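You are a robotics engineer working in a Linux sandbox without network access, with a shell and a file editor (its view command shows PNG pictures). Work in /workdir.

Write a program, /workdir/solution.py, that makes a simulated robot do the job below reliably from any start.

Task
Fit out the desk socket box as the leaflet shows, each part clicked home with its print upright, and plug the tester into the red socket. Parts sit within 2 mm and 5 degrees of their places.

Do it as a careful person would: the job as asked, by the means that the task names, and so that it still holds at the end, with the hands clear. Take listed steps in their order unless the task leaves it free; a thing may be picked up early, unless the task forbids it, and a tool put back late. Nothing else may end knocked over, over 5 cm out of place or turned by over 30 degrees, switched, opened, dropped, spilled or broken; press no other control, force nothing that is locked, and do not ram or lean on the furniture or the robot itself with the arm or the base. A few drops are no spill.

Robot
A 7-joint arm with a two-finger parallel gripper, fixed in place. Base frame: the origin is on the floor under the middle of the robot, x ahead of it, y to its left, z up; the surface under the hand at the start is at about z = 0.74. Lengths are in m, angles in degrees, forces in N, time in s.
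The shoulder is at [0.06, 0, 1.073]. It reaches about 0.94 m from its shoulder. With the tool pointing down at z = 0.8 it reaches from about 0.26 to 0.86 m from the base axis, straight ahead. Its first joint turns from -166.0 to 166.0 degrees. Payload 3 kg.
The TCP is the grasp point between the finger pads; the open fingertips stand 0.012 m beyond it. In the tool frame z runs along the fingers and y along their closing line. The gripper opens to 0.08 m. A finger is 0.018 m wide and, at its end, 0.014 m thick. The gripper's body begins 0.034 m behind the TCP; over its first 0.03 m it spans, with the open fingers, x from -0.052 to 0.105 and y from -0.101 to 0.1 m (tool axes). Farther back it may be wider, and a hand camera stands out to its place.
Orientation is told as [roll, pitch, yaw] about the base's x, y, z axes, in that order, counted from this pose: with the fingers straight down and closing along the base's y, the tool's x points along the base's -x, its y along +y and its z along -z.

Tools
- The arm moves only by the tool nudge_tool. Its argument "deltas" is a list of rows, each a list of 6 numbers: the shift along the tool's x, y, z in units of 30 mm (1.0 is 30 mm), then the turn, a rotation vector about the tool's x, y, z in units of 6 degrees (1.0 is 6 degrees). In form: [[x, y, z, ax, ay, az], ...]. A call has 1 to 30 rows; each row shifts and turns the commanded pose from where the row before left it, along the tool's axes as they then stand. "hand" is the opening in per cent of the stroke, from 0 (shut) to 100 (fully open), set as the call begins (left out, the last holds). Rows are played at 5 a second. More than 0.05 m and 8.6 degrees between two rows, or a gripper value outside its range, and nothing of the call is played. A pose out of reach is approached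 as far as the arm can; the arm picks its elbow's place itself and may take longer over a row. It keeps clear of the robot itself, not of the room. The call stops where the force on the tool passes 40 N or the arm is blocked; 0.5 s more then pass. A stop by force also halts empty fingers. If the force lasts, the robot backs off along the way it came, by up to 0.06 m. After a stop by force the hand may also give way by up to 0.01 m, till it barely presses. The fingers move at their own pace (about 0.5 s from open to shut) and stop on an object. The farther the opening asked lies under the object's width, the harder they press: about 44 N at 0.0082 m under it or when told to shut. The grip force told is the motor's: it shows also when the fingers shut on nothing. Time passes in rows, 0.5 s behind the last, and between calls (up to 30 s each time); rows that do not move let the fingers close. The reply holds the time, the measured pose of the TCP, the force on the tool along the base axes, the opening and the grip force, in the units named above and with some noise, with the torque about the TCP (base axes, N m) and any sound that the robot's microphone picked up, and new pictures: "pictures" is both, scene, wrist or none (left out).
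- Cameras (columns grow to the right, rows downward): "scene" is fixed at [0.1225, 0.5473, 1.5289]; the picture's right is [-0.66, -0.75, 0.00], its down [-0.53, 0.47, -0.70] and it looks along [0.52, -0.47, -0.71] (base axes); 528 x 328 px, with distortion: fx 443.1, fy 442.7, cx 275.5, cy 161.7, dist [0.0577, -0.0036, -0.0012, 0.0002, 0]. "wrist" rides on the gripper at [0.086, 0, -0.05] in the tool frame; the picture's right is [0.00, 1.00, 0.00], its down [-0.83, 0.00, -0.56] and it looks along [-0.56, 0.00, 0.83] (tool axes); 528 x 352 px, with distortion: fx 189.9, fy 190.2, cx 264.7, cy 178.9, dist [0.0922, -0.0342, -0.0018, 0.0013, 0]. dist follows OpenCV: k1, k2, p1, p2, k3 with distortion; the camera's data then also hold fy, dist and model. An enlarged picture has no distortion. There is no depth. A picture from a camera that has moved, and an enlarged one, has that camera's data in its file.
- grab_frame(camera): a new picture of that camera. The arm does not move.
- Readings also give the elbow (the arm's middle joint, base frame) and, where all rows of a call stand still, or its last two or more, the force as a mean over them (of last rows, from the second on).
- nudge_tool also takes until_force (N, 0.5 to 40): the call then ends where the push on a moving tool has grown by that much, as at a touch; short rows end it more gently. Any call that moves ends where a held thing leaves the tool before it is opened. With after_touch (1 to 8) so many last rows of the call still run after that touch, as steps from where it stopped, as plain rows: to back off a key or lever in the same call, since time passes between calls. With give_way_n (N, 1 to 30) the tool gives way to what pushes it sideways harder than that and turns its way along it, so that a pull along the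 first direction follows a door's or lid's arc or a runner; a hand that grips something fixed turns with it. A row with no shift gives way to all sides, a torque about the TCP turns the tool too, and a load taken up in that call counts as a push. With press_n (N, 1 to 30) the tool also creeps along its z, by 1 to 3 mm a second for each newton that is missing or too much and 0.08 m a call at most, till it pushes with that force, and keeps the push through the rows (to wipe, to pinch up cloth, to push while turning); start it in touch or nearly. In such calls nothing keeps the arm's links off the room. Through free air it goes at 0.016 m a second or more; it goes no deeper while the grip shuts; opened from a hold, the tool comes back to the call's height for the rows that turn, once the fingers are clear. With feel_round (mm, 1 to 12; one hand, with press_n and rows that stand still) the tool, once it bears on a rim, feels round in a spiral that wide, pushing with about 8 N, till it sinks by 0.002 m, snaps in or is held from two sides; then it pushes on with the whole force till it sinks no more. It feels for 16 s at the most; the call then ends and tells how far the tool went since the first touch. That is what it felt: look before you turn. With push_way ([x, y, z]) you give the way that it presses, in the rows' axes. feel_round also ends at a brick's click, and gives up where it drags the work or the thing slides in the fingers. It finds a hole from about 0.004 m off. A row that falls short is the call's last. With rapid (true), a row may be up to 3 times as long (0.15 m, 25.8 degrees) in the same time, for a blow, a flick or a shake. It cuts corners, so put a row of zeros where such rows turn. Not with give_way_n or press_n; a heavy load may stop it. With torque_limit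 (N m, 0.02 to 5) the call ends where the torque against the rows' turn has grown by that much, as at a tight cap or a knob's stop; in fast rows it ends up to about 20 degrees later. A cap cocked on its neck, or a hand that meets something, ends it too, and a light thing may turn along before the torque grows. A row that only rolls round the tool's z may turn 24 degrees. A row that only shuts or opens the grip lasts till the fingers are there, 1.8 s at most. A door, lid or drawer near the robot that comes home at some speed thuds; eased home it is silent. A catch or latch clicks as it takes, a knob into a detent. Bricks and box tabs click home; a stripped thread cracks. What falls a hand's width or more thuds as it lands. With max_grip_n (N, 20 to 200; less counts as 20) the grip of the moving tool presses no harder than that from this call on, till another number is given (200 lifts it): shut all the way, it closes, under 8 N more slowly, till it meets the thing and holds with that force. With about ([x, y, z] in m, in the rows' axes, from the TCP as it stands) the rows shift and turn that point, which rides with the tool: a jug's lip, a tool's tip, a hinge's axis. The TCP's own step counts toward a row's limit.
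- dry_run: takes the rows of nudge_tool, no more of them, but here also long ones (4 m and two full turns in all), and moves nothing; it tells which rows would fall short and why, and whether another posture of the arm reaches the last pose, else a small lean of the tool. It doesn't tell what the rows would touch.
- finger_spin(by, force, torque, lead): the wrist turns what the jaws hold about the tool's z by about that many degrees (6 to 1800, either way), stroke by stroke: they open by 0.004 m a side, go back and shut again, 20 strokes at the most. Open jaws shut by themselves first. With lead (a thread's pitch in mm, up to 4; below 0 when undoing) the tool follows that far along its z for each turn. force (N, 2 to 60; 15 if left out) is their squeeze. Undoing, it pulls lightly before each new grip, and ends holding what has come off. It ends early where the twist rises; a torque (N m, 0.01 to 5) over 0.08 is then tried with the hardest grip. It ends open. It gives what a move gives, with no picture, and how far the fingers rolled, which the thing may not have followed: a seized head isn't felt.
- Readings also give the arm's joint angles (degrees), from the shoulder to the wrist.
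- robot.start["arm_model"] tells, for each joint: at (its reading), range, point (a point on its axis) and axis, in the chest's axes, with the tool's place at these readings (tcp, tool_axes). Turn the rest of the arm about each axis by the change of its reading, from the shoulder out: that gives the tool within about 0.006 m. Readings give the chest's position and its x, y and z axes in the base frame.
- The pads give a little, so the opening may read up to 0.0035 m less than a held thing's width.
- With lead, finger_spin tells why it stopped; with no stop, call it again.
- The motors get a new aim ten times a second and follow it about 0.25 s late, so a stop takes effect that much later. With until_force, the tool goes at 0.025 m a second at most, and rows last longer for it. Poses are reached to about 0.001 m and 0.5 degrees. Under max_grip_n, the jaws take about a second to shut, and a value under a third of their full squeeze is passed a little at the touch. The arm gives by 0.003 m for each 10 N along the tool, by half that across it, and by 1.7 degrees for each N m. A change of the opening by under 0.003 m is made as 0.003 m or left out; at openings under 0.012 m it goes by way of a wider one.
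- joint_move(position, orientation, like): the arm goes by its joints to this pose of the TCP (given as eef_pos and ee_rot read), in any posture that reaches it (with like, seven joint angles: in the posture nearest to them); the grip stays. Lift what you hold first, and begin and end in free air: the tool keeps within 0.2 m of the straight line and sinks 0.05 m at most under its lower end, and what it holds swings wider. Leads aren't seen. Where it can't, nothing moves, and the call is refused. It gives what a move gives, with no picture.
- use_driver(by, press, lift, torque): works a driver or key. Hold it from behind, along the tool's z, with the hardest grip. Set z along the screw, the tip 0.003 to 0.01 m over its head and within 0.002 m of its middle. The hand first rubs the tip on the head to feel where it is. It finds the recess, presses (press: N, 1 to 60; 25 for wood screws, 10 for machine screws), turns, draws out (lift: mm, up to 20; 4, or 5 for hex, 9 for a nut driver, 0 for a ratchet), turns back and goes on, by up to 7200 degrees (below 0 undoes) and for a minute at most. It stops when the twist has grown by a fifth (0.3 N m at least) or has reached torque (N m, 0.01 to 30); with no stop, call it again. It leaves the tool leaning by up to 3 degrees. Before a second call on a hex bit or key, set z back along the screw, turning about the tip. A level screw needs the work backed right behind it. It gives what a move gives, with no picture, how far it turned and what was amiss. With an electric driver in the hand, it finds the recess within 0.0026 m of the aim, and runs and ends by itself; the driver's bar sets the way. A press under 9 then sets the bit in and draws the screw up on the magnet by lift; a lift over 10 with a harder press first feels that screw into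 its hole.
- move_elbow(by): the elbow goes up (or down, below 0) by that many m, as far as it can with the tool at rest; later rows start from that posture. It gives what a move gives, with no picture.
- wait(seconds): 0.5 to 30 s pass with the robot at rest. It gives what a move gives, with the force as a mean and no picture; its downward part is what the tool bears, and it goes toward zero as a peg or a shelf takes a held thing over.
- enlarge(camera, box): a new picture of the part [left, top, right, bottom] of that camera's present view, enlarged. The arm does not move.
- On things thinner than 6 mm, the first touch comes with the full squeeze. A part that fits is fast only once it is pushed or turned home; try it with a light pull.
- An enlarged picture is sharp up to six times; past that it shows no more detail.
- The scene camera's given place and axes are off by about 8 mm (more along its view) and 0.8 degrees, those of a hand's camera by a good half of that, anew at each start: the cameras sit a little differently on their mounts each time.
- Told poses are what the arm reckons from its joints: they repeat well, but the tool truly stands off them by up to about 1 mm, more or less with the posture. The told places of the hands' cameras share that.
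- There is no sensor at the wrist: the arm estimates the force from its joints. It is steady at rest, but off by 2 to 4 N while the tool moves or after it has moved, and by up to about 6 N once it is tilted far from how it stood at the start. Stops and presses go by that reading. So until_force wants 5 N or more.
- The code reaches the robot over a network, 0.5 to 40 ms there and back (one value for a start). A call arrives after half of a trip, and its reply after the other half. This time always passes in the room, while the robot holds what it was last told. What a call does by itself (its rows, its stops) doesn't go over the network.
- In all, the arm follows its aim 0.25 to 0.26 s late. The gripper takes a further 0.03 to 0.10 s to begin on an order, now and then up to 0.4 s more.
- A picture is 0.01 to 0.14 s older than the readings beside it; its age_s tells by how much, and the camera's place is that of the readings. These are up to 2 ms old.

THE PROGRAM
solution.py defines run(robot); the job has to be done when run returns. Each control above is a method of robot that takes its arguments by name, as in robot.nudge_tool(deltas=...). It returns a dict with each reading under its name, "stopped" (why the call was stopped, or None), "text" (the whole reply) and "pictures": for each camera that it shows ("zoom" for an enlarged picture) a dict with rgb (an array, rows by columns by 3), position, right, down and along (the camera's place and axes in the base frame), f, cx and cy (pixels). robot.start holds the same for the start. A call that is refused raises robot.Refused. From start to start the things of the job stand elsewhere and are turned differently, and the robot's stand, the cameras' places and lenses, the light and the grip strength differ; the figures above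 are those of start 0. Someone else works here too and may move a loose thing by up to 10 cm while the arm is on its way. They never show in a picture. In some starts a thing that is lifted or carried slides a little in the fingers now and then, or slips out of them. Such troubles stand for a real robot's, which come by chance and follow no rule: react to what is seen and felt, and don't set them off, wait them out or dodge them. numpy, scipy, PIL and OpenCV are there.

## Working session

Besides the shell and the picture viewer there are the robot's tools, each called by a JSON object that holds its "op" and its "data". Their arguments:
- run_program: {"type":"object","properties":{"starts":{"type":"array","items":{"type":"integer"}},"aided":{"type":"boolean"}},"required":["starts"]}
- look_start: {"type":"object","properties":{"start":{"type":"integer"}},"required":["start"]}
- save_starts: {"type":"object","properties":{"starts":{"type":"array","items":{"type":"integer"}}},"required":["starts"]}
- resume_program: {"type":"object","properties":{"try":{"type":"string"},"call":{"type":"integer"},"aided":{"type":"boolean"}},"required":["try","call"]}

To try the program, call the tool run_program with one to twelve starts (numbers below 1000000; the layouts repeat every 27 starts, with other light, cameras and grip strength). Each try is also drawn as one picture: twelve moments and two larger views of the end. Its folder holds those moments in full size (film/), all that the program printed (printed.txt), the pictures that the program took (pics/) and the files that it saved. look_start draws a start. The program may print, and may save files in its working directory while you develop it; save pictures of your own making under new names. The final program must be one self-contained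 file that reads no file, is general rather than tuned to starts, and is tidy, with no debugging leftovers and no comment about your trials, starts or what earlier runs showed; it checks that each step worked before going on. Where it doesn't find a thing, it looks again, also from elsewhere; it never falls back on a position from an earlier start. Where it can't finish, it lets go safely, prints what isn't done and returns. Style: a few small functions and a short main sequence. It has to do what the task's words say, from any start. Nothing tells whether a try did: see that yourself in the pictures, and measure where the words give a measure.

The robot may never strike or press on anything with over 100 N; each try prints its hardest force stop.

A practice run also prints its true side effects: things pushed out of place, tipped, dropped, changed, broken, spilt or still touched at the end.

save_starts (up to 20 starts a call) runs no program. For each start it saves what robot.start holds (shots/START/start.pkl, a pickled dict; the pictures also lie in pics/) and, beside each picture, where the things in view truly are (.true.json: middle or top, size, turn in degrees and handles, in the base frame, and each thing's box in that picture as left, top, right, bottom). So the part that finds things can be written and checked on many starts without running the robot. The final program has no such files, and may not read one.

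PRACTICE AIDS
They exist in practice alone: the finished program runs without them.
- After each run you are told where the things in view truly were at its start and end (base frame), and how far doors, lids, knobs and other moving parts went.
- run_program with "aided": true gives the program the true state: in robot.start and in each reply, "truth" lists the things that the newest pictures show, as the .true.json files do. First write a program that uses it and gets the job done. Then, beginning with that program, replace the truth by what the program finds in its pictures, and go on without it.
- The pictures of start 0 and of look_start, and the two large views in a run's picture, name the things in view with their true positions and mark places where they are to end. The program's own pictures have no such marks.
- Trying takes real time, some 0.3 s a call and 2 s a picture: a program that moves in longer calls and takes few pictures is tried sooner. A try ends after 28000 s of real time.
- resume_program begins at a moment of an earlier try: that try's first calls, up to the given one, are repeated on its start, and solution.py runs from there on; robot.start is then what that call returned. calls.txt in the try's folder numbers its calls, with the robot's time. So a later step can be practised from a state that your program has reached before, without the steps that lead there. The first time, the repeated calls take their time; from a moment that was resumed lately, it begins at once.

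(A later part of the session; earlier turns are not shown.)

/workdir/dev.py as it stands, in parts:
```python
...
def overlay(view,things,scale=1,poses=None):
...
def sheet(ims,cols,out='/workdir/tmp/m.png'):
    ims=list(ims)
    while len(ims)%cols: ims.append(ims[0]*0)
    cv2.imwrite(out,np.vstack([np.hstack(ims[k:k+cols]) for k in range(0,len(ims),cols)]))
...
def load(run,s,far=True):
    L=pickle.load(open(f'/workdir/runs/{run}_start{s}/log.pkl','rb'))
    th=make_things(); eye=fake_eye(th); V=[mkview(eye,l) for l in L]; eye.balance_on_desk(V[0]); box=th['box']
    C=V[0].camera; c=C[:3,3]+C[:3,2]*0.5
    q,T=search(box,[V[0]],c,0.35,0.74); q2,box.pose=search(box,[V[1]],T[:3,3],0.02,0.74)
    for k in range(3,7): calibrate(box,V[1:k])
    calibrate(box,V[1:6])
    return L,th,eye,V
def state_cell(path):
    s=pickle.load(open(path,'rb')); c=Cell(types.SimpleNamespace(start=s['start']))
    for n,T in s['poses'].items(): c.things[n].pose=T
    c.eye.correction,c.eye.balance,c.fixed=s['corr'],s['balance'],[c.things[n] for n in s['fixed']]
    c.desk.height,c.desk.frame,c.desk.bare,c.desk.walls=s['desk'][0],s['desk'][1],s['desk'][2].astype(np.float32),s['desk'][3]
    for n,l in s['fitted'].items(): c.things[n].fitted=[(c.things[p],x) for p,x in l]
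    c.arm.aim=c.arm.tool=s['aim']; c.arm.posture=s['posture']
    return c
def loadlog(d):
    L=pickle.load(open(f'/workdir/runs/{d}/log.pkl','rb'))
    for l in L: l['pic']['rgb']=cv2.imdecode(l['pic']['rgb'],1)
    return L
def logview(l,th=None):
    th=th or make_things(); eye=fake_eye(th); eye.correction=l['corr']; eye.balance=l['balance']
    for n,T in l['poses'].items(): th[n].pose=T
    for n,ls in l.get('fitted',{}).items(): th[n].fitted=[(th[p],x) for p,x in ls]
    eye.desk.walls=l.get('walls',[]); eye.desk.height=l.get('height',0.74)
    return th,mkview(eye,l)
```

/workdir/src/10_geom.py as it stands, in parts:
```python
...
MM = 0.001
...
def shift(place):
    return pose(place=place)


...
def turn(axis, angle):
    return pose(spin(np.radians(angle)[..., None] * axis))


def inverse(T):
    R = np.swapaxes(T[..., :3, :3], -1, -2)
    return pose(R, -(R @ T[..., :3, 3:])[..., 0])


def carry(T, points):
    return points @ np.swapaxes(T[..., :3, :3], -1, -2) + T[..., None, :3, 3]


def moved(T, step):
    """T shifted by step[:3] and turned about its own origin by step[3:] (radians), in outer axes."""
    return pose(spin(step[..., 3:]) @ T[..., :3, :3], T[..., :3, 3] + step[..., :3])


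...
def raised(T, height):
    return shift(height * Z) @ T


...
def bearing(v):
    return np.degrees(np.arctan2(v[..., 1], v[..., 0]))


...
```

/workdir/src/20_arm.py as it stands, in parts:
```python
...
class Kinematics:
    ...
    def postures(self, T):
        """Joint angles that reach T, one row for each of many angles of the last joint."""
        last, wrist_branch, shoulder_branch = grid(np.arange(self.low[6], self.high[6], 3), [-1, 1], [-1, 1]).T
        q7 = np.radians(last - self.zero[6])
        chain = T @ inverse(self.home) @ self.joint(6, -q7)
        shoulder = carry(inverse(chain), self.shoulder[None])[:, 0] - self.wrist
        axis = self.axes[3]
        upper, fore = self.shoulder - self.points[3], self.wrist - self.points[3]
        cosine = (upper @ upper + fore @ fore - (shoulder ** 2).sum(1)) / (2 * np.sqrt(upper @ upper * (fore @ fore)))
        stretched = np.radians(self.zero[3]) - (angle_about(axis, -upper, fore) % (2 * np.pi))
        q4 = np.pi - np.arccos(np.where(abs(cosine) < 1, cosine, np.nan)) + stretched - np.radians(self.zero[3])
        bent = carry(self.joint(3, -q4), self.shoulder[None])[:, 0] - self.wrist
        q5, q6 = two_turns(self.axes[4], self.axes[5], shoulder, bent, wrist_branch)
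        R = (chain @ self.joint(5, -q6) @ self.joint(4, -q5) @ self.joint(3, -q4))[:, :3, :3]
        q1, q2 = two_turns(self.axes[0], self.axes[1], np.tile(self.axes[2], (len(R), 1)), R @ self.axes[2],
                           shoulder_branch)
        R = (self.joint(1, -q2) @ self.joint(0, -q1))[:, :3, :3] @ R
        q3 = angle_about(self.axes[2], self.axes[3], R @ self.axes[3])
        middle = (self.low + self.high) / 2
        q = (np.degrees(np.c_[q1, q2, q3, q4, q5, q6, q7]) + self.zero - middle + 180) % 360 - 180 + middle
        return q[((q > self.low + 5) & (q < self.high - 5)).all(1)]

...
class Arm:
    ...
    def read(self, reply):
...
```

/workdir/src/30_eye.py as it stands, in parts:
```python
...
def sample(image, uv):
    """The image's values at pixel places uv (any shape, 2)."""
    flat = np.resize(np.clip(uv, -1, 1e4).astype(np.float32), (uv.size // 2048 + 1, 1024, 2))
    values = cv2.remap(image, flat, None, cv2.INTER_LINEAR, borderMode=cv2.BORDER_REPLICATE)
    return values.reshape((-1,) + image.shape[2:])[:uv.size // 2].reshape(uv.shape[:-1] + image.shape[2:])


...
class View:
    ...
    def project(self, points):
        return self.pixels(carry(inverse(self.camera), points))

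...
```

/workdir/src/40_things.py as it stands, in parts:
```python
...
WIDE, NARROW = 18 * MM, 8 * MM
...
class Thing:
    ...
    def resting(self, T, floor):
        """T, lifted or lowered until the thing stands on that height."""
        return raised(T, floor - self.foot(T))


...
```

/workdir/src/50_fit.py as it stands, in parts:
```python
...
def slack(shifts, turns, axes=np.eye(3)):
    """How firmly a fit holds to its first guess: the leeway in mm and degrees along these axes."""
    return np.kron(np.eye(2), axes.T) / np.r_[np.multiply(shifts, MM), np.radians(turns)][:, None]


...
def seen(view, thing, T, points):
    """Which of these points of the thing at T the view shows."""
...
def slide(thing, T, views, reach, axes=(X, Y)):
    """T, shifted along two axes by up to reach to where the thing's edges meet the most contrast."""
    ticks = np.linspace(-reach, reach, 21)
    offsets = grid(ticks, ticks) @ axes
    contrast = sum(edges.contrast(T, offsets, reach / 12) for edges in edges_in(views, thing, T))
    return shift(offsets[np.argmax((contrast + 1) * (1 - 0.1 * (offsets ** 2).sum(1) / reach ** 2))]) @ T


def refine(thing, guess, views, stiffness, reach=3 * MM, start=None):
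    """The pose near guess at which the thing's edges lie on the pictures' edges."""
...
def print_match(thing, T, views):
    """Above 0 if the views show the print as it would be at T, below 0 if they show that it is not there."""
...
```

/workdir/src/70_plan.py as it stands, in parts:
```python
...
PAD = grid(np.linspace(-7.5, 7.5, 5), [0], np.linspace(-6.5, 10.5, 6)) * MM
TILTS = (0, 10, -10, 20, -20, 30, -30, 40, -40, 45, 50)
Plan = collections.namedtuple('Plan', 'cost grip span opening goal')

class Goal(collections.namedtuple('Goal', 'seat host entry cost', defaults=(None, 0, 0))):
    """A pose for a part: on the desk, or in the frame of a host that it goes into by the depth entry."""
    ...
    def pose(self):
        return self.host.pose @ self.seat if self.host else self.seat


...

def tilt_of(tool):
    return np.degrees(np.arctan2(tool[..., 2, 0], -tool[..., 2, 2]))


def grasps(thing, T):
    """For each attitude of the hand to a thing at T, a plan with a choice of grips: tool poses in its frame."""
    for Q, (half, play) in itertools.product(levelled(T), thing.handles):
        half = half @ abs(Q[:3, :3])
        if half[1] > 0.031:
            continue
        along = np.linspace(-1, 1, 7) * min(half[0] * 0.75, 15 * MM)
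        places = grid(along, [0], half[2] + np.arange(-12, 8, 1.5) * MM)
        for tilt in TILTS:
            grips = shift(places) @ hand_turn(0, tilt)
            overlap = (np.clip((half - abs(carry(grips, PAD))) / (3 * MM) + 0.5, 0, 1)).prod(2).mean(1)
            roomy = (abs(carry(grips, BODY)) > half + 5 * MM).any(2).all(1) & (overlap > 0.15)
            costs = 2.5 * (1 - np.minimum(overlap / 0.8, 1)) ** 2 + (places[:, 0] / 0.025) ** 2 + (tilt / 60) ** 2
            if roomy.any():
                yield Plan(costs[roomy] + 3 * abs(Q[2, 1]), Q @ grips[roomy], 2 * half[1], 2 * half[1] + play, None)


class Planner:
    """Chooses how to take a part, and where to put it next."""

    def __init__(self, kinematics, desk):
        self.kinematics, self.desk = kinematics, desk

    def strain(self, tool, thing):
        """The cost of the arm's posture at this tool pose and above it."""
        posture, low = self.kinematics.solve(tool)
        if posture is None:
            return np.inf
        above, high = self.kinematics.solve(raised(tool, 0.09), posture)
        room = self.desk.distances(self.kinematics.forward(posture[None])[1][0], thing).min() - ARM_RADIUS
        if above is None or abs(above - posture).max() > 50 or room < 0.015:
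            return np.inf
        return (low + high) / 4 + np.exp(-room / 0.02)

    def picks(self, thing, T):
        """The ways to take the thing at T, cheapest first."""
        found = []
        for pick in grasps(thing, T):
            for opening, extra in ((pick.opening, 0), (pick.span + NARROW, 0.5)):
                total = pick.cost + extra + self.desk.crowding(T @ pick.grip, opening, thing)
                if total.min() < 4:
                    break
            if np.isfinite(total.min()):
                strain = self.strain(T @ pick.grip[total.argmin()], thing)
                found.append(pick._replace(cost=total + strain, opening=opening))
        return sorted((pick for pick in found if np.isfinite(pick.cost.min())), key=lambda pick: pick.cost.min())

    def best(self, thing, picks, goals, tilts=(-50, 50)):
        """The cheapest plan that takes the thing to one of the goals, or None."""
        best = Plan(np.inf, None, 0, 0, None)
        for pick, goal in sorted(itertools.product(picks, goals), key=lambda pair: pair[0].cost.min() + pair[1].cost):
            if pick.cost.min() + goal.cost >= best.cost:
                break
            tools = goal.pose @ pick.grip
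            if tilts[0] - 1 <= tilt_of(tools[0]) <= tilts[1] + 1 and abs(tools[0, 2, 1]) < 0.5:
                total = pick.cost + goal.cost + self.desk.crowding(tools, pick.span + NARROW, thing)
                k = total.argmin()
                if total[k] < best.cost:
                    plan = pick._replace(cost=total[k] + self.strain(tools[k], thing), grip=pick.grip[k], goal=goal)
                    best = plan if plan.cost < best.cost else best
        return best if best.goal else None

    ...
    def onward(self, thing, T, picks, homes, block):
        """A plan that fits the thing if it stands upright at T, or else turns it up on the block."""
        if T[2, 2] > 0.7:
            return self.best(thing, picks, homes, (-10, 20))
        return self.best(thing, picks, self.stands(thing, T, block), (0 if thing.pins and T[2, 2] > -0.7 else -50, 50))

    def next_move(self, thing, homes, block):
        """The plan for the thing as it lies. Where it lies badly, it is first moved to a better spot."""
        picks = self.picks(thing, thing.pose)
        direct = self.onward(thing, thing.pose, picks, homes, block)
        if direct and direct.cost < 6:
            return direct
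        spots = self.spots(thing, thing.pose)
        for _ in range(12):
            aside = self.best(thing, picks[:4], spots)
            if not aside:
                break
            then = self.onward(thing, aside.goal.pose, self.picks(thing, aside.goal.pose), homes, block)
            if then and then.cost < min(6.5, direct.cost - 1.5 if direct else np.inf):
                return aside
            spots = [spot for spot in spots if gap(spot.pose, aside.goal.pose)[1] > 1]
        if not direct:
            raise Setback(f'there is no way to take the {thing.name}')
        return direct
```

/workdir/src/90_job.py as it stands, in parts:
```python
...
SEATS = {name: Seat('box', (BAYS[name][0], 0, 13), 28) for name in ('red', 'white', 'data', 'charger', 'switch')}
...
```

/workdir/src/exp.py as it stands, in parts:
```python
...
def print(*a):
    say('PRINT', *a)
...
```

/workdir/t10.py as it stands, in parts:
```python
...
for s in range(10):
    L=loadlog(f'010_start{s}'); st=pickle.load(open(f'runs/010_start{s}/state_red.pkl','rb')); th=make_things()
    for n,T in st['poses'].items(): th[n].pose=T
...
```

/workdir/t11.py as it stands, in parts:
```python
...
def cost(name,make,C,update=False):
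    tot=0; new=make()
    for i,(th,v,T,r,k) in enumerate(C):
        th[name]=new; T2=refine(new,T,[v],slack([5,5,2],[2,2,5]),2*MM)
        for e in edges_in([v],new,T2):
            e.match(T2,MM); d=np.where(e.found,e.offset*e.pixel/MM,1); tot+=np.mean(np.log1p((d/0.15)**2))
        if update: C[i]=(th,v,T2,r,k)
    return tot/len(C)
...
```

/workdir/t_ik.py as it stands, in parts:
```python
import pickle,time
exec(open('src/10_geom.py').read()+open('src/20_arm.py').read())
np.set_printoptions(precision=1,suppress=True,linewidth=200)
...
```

View /workdir/tmp/m.png

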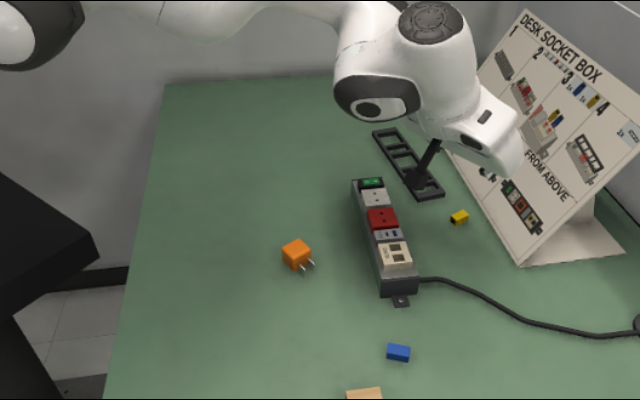

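```bash
cd /workdir && ls -d runs/*/state_red.pkl | sed 's#runs/##; s#/state_red.pkl##' | tr '\n' ' '; python3 - <<'E'
import json,glob,numpy as np
for k in range(20):
    f=glob.glob(f'/workdir/shots/{k}/**/*scene*.true.json',recursive=True)
    t=json.load(open(f[0])); t=t if isinstance(t,list) else t['things']
    r=sorted([(round(float(np.hypot(x['centre'][0]-0.06,x['centre'][1])),3),x['name'].split()[0 if 'socket' not in x['name'].split()[0] else -1],int(np.degrees(np.arctan2(x['centre'][1],x['centre'][0]-0.06)))) for x in t if 'centre' in x and x['centre'][2]<0.8 and 'leaf' not in x['name']])
    print(k,r[:1],r[-3:])
E
```

```text
010_start0 010_start1 010_start2 010_start3 010_start4 010_start5 010_start6 010_start7 010_start8 010_start9 011_start0 011_start2 015_start1 015_start2 015_start4 015_start5 016_start0 016_start2 016_start6 017_start1 017_start3 017_start4 017_start5 017_start7 017_start9 0 [(0.442, 'blue', 14)] [(0.73, 'switch', 21), (0.783, 'data', 7), (0.839, 'bezel', 20)]
1 [(0.361, 'data', -1)] [(0.735, 'switch', 29), (0.794, 'bezel', 16), (0.873, 'white', 32)]
2 [(0.43, 'charger', 38)] [(0.741, 'bezel', 19), (0.757, 'tester', -16), (0.867, 'white', 20)]
3 [(0.58, 'tester', 39)] [(0.808, 'charger', 42), (0.847, 'bezel', 58), (0.874, 'yellow', 46)]
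4 [(0.473, 'data', 23)] [(0.685, 'red', 79), (0.754, 'charger', 56), (0.849, 'bezel', 72)]
5 [(0.539, 'white', 39)] [(0.774, 'yellow', 44), (0.789, 'red', 68), (0.79, 'switch', 35)]
6 [(0.546, 'tester', 63)] [(0.756, 'switch', 76), (0.834, 'yellow', 77), (0.836, 'white', 85)]
7 [(0.477, 'tester', 11)] [(0.726, 'bezel', 17), (0.758, 'blue', 0), (0.788, 'charger', 32)]
8 [(0.429, 'yellow', -13)] [(0.697, 'charger', 14), (0.698, 'tester', -12), (0.788, 'blue', 13)]
9 [(0.463, 'yellow', 75)] [(0.711, 'bezel', 107), (0.796, 'switch', 92), (0.87, 'tester', 76)]
10 [(0.483, 'yellow', 28)] [(0.784, 'bezel', 63), (0.789, 'data', 46), (0.876, 'white', 74)]
11 [(0.529, 'red', 66)] [(0.78, 'yellow', 61), (0.842, 'switch', 55), (0.847, 'bezel', 73)]
12 [(0.411, 'blue', 0)] [(0.74, 'yellow', 4), (0.747, 'switch', 12), (0.781, 'bezel', 27)]
13 [(0.356, 'charger', 35)] [(0.672, 'yellow', -5), (0.692, 'switch', 21), (0.777, 'bezel', 12)]
14 [(0.514, 'data', 45)] [(0.781, 'switch', 73), (0.8, 'tester', 40), (0.867, 'bezel', 55)]
15 [(0.373, 'data', -12)] [(0.723, 'switch', 6), (0.745, 'charger', 17), (0.796, 'bezel', 32)]
16 [(0.443, 'red', 1)] [(0.666, 'switch', 19), (0.698, 'data', -4), (0.774, 'bezel', 16)]
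17 [(0.469, 'yellow', 51)] [(0.79, 'data', 34), (0.793, 'switch', 49), (0.84, 'bezel', 65)]
18 [(0.48, 'data', 51)] [(0.759, 'tester', 25), (0.766, 'bezel', 54), (0.796, 'red', 74)]
19 [(0.483, 'blue', 47)] [(0.729, 'white', 76), (0.757, 'tester', 30), (0.813, 'bezel', 62)]
```

```bash
cd /workdir && cat > t7.py <<'E'
# offline planner on far placements: t7.py states...
from dev import *
import sys
def chain(c,name):
    th=c.things; thing=th[name]; seat=SEATS[name]; host=th[seat.host]; out=''; worst=0
    homes=[Goal(shift(np.array(seat.place)*MM)@turn(Z,yaw),host,seat.entry*MM) for yaw in (0,180)[:1+thing.dark_foot]]
    for k in range(5):
        try: p=c.planner.next_move(thing,homes,th['block'])
        except Setback: return out+' NOWAY',99
        A,B=thing.pose@p.grip,p.goal.pose@p.grip
        kind='H' if p.goal.host is host else 'B' if p.goal.host else 'D'
        out+=f' {kind}{p.cost:.1f}({tilt_of(A):.0f},{tilt_of(B):.0f})'; thing.pose=p.goal.pose; worst=max(worst,p.cost)
        if kind=='H': return out,worst
    return out+' LOOP',99
if __name__=='__main__':
  rng=np.random.default_rng(0); res=collections.defaultdict(list); t0=time.time()
  for d in sys.argv[1:]:
    c=state_cell(f'runs/{d}/state_red.pkl'); th=c.things; P0={n:t.pose for n,t in th.items()}
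    if any(P0[n] is None for n in SEATS): print('skip',d); continue
    for src in SEATS:
        r=np.linalg.norm(P0[src][:2,3]-[0.06,0])
        if r<0.8 or src=='bezel': continue
        for name in ('red','charger','yellow','tester'):
          for yaw in rng.uniform(0,360)+np.arange(0,360,72):
            for n in th: th[n].pose=P0[n]
            for n in SEATS:
                if n==name: break
                th[n].pose=th[SEATS[n].host].pose@shift(np.array(SEATS[n].place)*MM)
            if th[src].pose is P0[src]: th[src].pose=P0[name]
            side={'red':np.eye(4),'tester':turn(X,90)}.get(name,turn(Y,-90))
            th[name].pose=th[name].resting(shift(P0[src][:3,3])@turn(Z,yaw)@side,c.desk.height)
            out,w=chain(c,name); res[name].append(w)
            if w>9: print(d[-6:],src,round(r,3),name,int((yaw-bearing(P0[src][:3,3]-[0.06,0,0]))%360),out,flush=True)
  for n,a in res.items(): print(n,len(a),(np.array(a)>90).sum(),np.percentile(a,[50,75]).round(1))
  print(time.time()-t0)
E
python3 t7.py 017_start1 016_start2 > tmp/a.txt & cd /workdir && python3 t7.py 017_start3 016_start6 017_start9 > tmp/b.txt; wait; cat tmp/a.txt tmp/b.txt
```

```text
start1 white 0.871 charger 136  NOWAY
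start2 white 0.865 charger 307  NOWAY
start2 white 0.865 yellow 125  NOWAY
red 10 0 [1.6 1.8]
charger 10 2 [4.8 6.2]
yellow 10 1 [6.3 7.5]
tester 10 0 [3.4 4.3]
96.58928942680359
start3 charger 0.808 charger 54  NOWAY
start3 charger 0.808 yellow 332  NOWAY
start3 charger 0.808 yellow 44  NOWAY
start3 charger 0.808 yellow 116  NOWAY
start3 charger 0.808 yellow 260  D9.3(10,10) B3.2(45,-45) H1.1(0,0)
start3 yellow 0.874 charger 282  NOWAY
start3 yellow 0.874 charger 66  NOWAY
start3 yellow 0.874 charger 138  NOWAY
start3 yellow 0.874 yellow 244  NOWAY
start3 yellow 0.874 yellow 316  NOWAY
start3 yellow 0.874 tester 216  NOWAY
start3 yellow 0.874 tester 144  NOWAY
start9 tester 0.87 yellow 320  NOWAY
red 25 0 [1.4 1.8]
charger 25 4 [4.8 6. ]
yellow 25 6 [6.3 9.3]
tester 25 2 [4.2 4.7]
240.7508101463318
```

```bash
cd /workdir && python3 - <<'E'
import re
def sub(f,a,b,n=1):
    s=open(f).read(); assert a in s,(f,a); open(f,'w').write(s.replace(a,b) if n==0 else s.replace(a,b,n))
sub('src/20_arm.py',"""        return q[((q > self.low + 5) & (q < self.high - 5)).all(1)]""",
"""        clear_of_stand = (q[:, 0] < 113) & (q[:, 1] > -42)
        return q[((q > self.low + 3) & (q < self.high - 3)).all(1) & clear_of_stand]""")
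sub('src/20_arm.py',"np.arange(self.low[6], self.high[6], 3)","np.arange(self.low[6] + 3.5, self.high[6], 3)")
sub('src/70_plan.py',"TILTS = (0, 10, -10, 20, -20, 30, -30, 40, -40, 45, 50)\nPlan = collections.namedtuple('Plan', 'cost grip span opening goal')",
"TILTS = (-40, -30, -20, -10, 0, 10, 20, 25, 30, 35, 40, 45, 50, 60)\nPlan = collections.namedtuple('Plan', 'cost grip span opening goal skew', defaults=(None, 0))")
sub('src/70_plan.py',"2 * half[1] + play, None)","2 * half[1] + play)")
sub('src/70_plan.py',"raised(tool, 0.09), posture)","raised(tool, 0.07), posture)")
sub('src/70_plan.py',"room < 0.015","room < 0.008")
sub('src/70_plan.py',"""    def picks(self, thing, T):
        \"\"\"The ways to take the thing at T, cheapest first.\"\"\"
        found = []
        for pick in grasps(thing, T):
            for opening, extra in ((pick.opening, 0), (pick.span + NARROW, 0.5)):
""","""    def picks(self, thing, T, skew=0):
        \"\"\"The ways to take the thing at T, cheapest first. With a skew, the fingers turn it so far as they shut.\"\"\"
        found, T = [], skewed(T, skew)
        for pick in grasps(thing, T):
            for opening, extra in [(pick.opening, 2)] if skew else [(pick.opening, 0), (pick.span + NARROW, 0.5)]:
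""")
sub('src/70_plan.py',"pick._replace(cost=total + strain, opening=opening))","pick._replace(cost=total + strain, opening=opening, skew=skew))")
sub('src/70_plan.py',"def tilt_of(tool):","""def skewed(T, angle):
    return moved(T, np.r_[0, 0, 0, np.radians(angle) * Z])


def tilt_of(tool):""")
sub('src/70_plan.py',"best = Plan(np.inf, None, 0, 0, None)","best = Plan(np.inf, None, 0, 0)")
sub('src/70_plan.py',"""        spots = self.spots(thing, thing.pose)
""","""        if not thing.long and not (picks and picks[0].cost.min() < 4):
            picks = cheapest_first(picks + self.picks(thing, thing.pose, 20) + self.picks(thing, thing.pose, -20))
        spots = self.spots(thing, thing.pose)
""")
sub('src/70_plan.py',"        return sorted((pick for pick in found if np.isfinite(pick.cost.min())), key=lambda pick: pick.cost.min())","        return cheapest_first(found)")
sub('src/70_plan.py',"class Planner:","""def cheapest_first(picks):
    return sorted((pick for pick in picks if np.isfinite(pick.cost.min())), key=lambda pick: pick.cost.min())


class Planner:""")
sub('src/70_plan.py',"tilts=(-50, 50)","tilts=(-50, 60)")
sub('src/70_plan.py',"else -50, 50))","else -50, 60))")
sub('t7.py',"({tilt_of(A):.0f},{tilt_of(B):.0f})'","({tilt_of(A):.0f},{tilt_of(B):.0f})'+'s'*bool(p.skew)")
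E
cat > sub.py <<'E'
def sub(f,a,b,n=1):
    f='/workdir/'+f; s=open(f).read(); assert a in s,(f,a); open(f,'w').write(s.replace(a,b) if n==0 else s.replace(a,b,n))
E
python3 t7.py 017_start1 016_start2 016_start6 > tmp/a.txt & cd /workdir && python3 t7.py 017_start3 017_start9 > tmp/b.txt; wait; cat tmp/a.txt tmp/b.txt
```

```text
red 20 0 [1.3 1.7]
charger 20 0 [3.4 4.8]
yellow 20 0 [5.4 6.2]
tester 20 0 [3.1 4.2]
259.70758390426636
start3 charger 0.808 yellow 116  D10.4(10,10)s B2.5(-30,60) H1.1(0,0)
start3 charger 0.808 yellow 260  D9.3(10,10) B2.5(-30,60) H1.1(0,0)
red 15 0 [1.5 1.8]
charger 15 0 [5.3 6.2]
yellow 15 0 [6.5 7.8]
tester 15 0 [4.3 5.3]
259.7164695262909
```

```bash
cd /workdir && grep -h -B1 "\] looks_home" runs/01[67]_start*/trace.txt | grep measure | sed -E 's/.*measure ([a-z]+):.* q([0-9.]+) moved \[(.*)\].*/\1 \2 \3/' | awk '{d=sqrt($3*$3+$4*$4+$5*$5); a[$1]=a[$1]" "$2"/"sprintf("%.1f",d)} END{for(k in a) print k,a[k]}'; cat > t17.py <<'E'
# print check of held parts just before the push
from dev import *
import sys
res=collections.defaultdict(list)
for r in sys.argv[1:]:
    L=loadlog(r)
    for k,l in enumerate(L[:-1]):
        if 'push_home' in l['tag'] and 'check_hold' in l['tag']:
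            th,v=logview(l); t=th[l['held']]
            if t.dark_foot: continue
            T=l['tool']@inverse(l['grip']); t.pose=T; ax=l['tool'][:3,:3]
            T=refine(t,slide(t,T,[v],8*MM,ax.T[::2]),[v],slack([5,.5,5],[.5,1,.5],ax))
            W=T@turn(Z,180)
            res[l['held']].append('%.2f/%.2f'%(print_match(t,T,[v]),print_match(t,W,[v])))
for k,a in res.items(): print(k,*a)
E
python3 t17.py 016_start{0,2,6} 017_start{1,3,4,5,7,9}
```

```text
switch  0.73/0.5 0.65/0.7 0.74/0.9 0.66/0.7 0.62/0.5
tester  0.74/0.3
bezel  0.74/0.7 0.78/0.6 0.63/0.9 0.74/1.2
red  0.90/0.9 0.92/0.6 0.90/0.7 0.87/0.2 0.93/0.7 0.91/0.6
yellow  0.65/1.0 0.70/1.0 0.71/1.1 0.68/1.1
white  0.86/0.4 0.90/0.5 0.78/0.6 0.88/0.1 0.87/0.6 0.82/0.3
data  0.87/0.5 0.89/0.3 0.80/0.7 0.86/0.2 0.88/0.8 0.80/0.6
charger  0.85/0.4 0.78/0.4 0.85/0.2 0.84/0.1 0.71/0.5
blue  0.64/0.5 0.69/0.8 0.70/0.9 0.72/0.8Traceback (most recent call last):
  File "/workdir/t17.py", line 9, in <module>
    th,v=logview(l); t=th[l['held']]
                       ~~^^^^^^^^^^^
KeyError: 'red socket'
```

```bash
cd /workdir && sed -i "s/t=th\[l\['held'\]\]/t=[x for x in th.values() if x.name==l['held']][0]/" t17.py && python3 t17.py 016_start{0,2,6} 017_start{1,3,4,5,7,9}
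```

```text
data module 0.50/0.22 0.52/0.20 0.53/0.20 0.52/0.21 0.53/0.08 0.56/0.13 0.56/0.13 0.60/0.22 0.68/0.24 0.70/0.25 0.67/0.22 0.67/0.24 0.67/0.25 0.67/0.25
charger 0.58/-0.28 0.54/-0.22 0.60/-0.27 0.57/-0.19 0.60/-0.28 0.61/-0.28 0.50/-0.19 0.60/-0.17 0.58/-0.18 0.56/-0.18
switch 0.37/0.27 0.38/0.27 0.39/0.28 0.36/0.26 0.36/0.26 0.36/0.26 0.36/0.26 0.36/0.25 0.36/0.26 0.41/0.31 0.39/0.28 0.25/0.19 0.25/0.19 0.38/0.28 0.37/0.26
yellow jack 0.43/0.11 0.47/0.20 0.42/0.11 0.55/0.25 0.52/0.22 0.58/0.25 0.57/0.20 0.59/0.21 0.58/0.22 0.57/0.25 0.55/0.25 0.54/0.25 0.59/0.23
blue jack 0.31/0.04 0.39/0.09 0.43/0.15 0.43/0.15 0.43/0.10 0.32/0.05 0.29/0.04 0.44/0.11
bezel -0.16/-0.20 -0.16/-0.20 -0.16/-0.20 -0.16/-0.20 -0.18/-0.20 -0.16/-0.20 -0.20/-0.17 -0.20/-0.17 -0.20/-0.17 -0.20/-0.17 -0.20/-0.17 -0.20/-0.17 -0.20/-0.18 -0.20/-0.17 -0.20/-0.20 -0.20/-0.20 -0.20/-0.20 -0.20/-0.18 -0.20/-0.17 -0.15/-0.20 -0.16/-0.20 -0.18/-0.20 -0.17/-0.20 -0.17/-0.20
tester 0.44/0.47 0.48/0.48 0.61/0.34 0.44/0.48
```

```bash
cd /workdir && python3 - <<'E'
from dev import *
ims=[]
for r in ['016_start0','016_start2','016_start6','017_start5']:
    L=loadlog(r)
    for k,l in enumerate(L[:-1]):
        if 'push_home' in l['tag'] and 'check_hold' in l['tag'] and l['held']=='tester':
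            th,v=logview(l); t=th['tester']
            T=l['tool']@inverse(l['grip']); t.pose=T; ax=l['tool'][:3,:3]
            t.pose=refine(t,slide(t,T,[v],8*MM,ax.T[::2]),[v],slack([5,.5,5],[.5,1,.5],ax))
            im=overlay(v,[t]); _,pts,cols=t.faces[2]
            for p,c in zip(v.project(carry(t.pose,pts)),cols):
                if tuple(c)==(100,100,100): cv2.circle(im,tuple(np.int32(p)),0,(0,255,0),-1)
            ims.append(im)
sheet(ims[:4],2)
E
```

```text
(no output)
```

View /workdir/tmp/m.png

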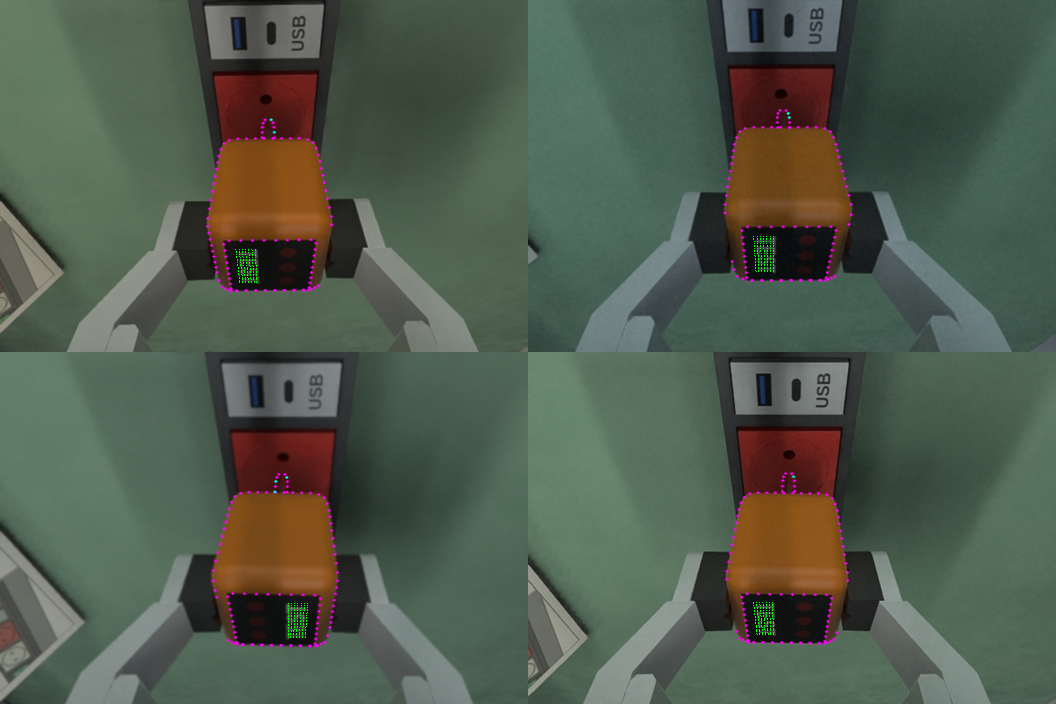

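```bash
cd /workdir && python3 - <<'E'
from dev import *
ims=[]
for r in ['016_start0','016_start6']:
    L=loadlog(r)
    for k,l in enumerate(L[:-1]):
        if 'push_home' in l['tag'] and 'check_hold' in l['tag'] and l['held']=='tester':
            th,v=logview(l); t=th['tester']
            T=l['tool']@inverse(l['grip']); t.pose=T; ax=l['tool'][:3,:3]
            t.pose=refine(t,slide(t,T,[v],8*MM,ax.T[::2]),[v],slack([5,.5,5],[.5,1,.5],ax))
            _,pts,cols=t.faces[2]
            for P in (t.pose,t.pose@turn(Z,180)):
                f=sample(v.image,v.project(carry(P,pts))); s=seen(v,t,P,carry(P,pts))
                print(r,[(tuple(map(int,c)),int((s&(cols==c).all(1)).sum()),f[(cols==c).all(1)].mean(0).round().tolist()) for c in np.unique(cols,axis=0)])
            ims.append(np.uint8(np.clip(v.image[:352,:528,::-1]*2,0,255)))
sheet(ims[:2],2)
E
```

```text
016_start0 [((40, 42, 44), 697, [19.0, 18.0, 16.0]), ((95, 42, 40), 66, [40.0, 18.0, 16.0]), ((100, 100, 100), 161, [40.0, 40.0, 37.0]), ((216, 130, 56), 656, [87.0, 69.0, 45.0])]
016_start0 [((40, 42, 44), 697, [22.0, 21.0, 19.0]), ((95, 42, 40), 66, [39.0, 39.0, 36.0]), ((100, 100, 100), 161, [27.0, 18.0, 16.0]), ((216, 130, 56), 656, [87.0, 69.0, 45.0])]
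016_start6 [((40, 42, 44), 697, [20.0, 19.0, 18.0]), ((95, 42, 40), 66, [35.0, 16.0, 15.0]), ((100, 100, 100), 161, [45.0, 47.0, 46.0]), ((216, 130, 56), 656, [85.0, 70.0, 47.0])]
016_start6 [((40, 42, 44), 697, [24.0, 23.0, 22.0]), ((95, 42, 40), 66, [46.0, 48.0, 47.0]), ((100, 100, 100), 161, [24.0, 16.0, 16.0]), ((216, 130, 56), 656, [85.0, 70.0, 47.0])]
```

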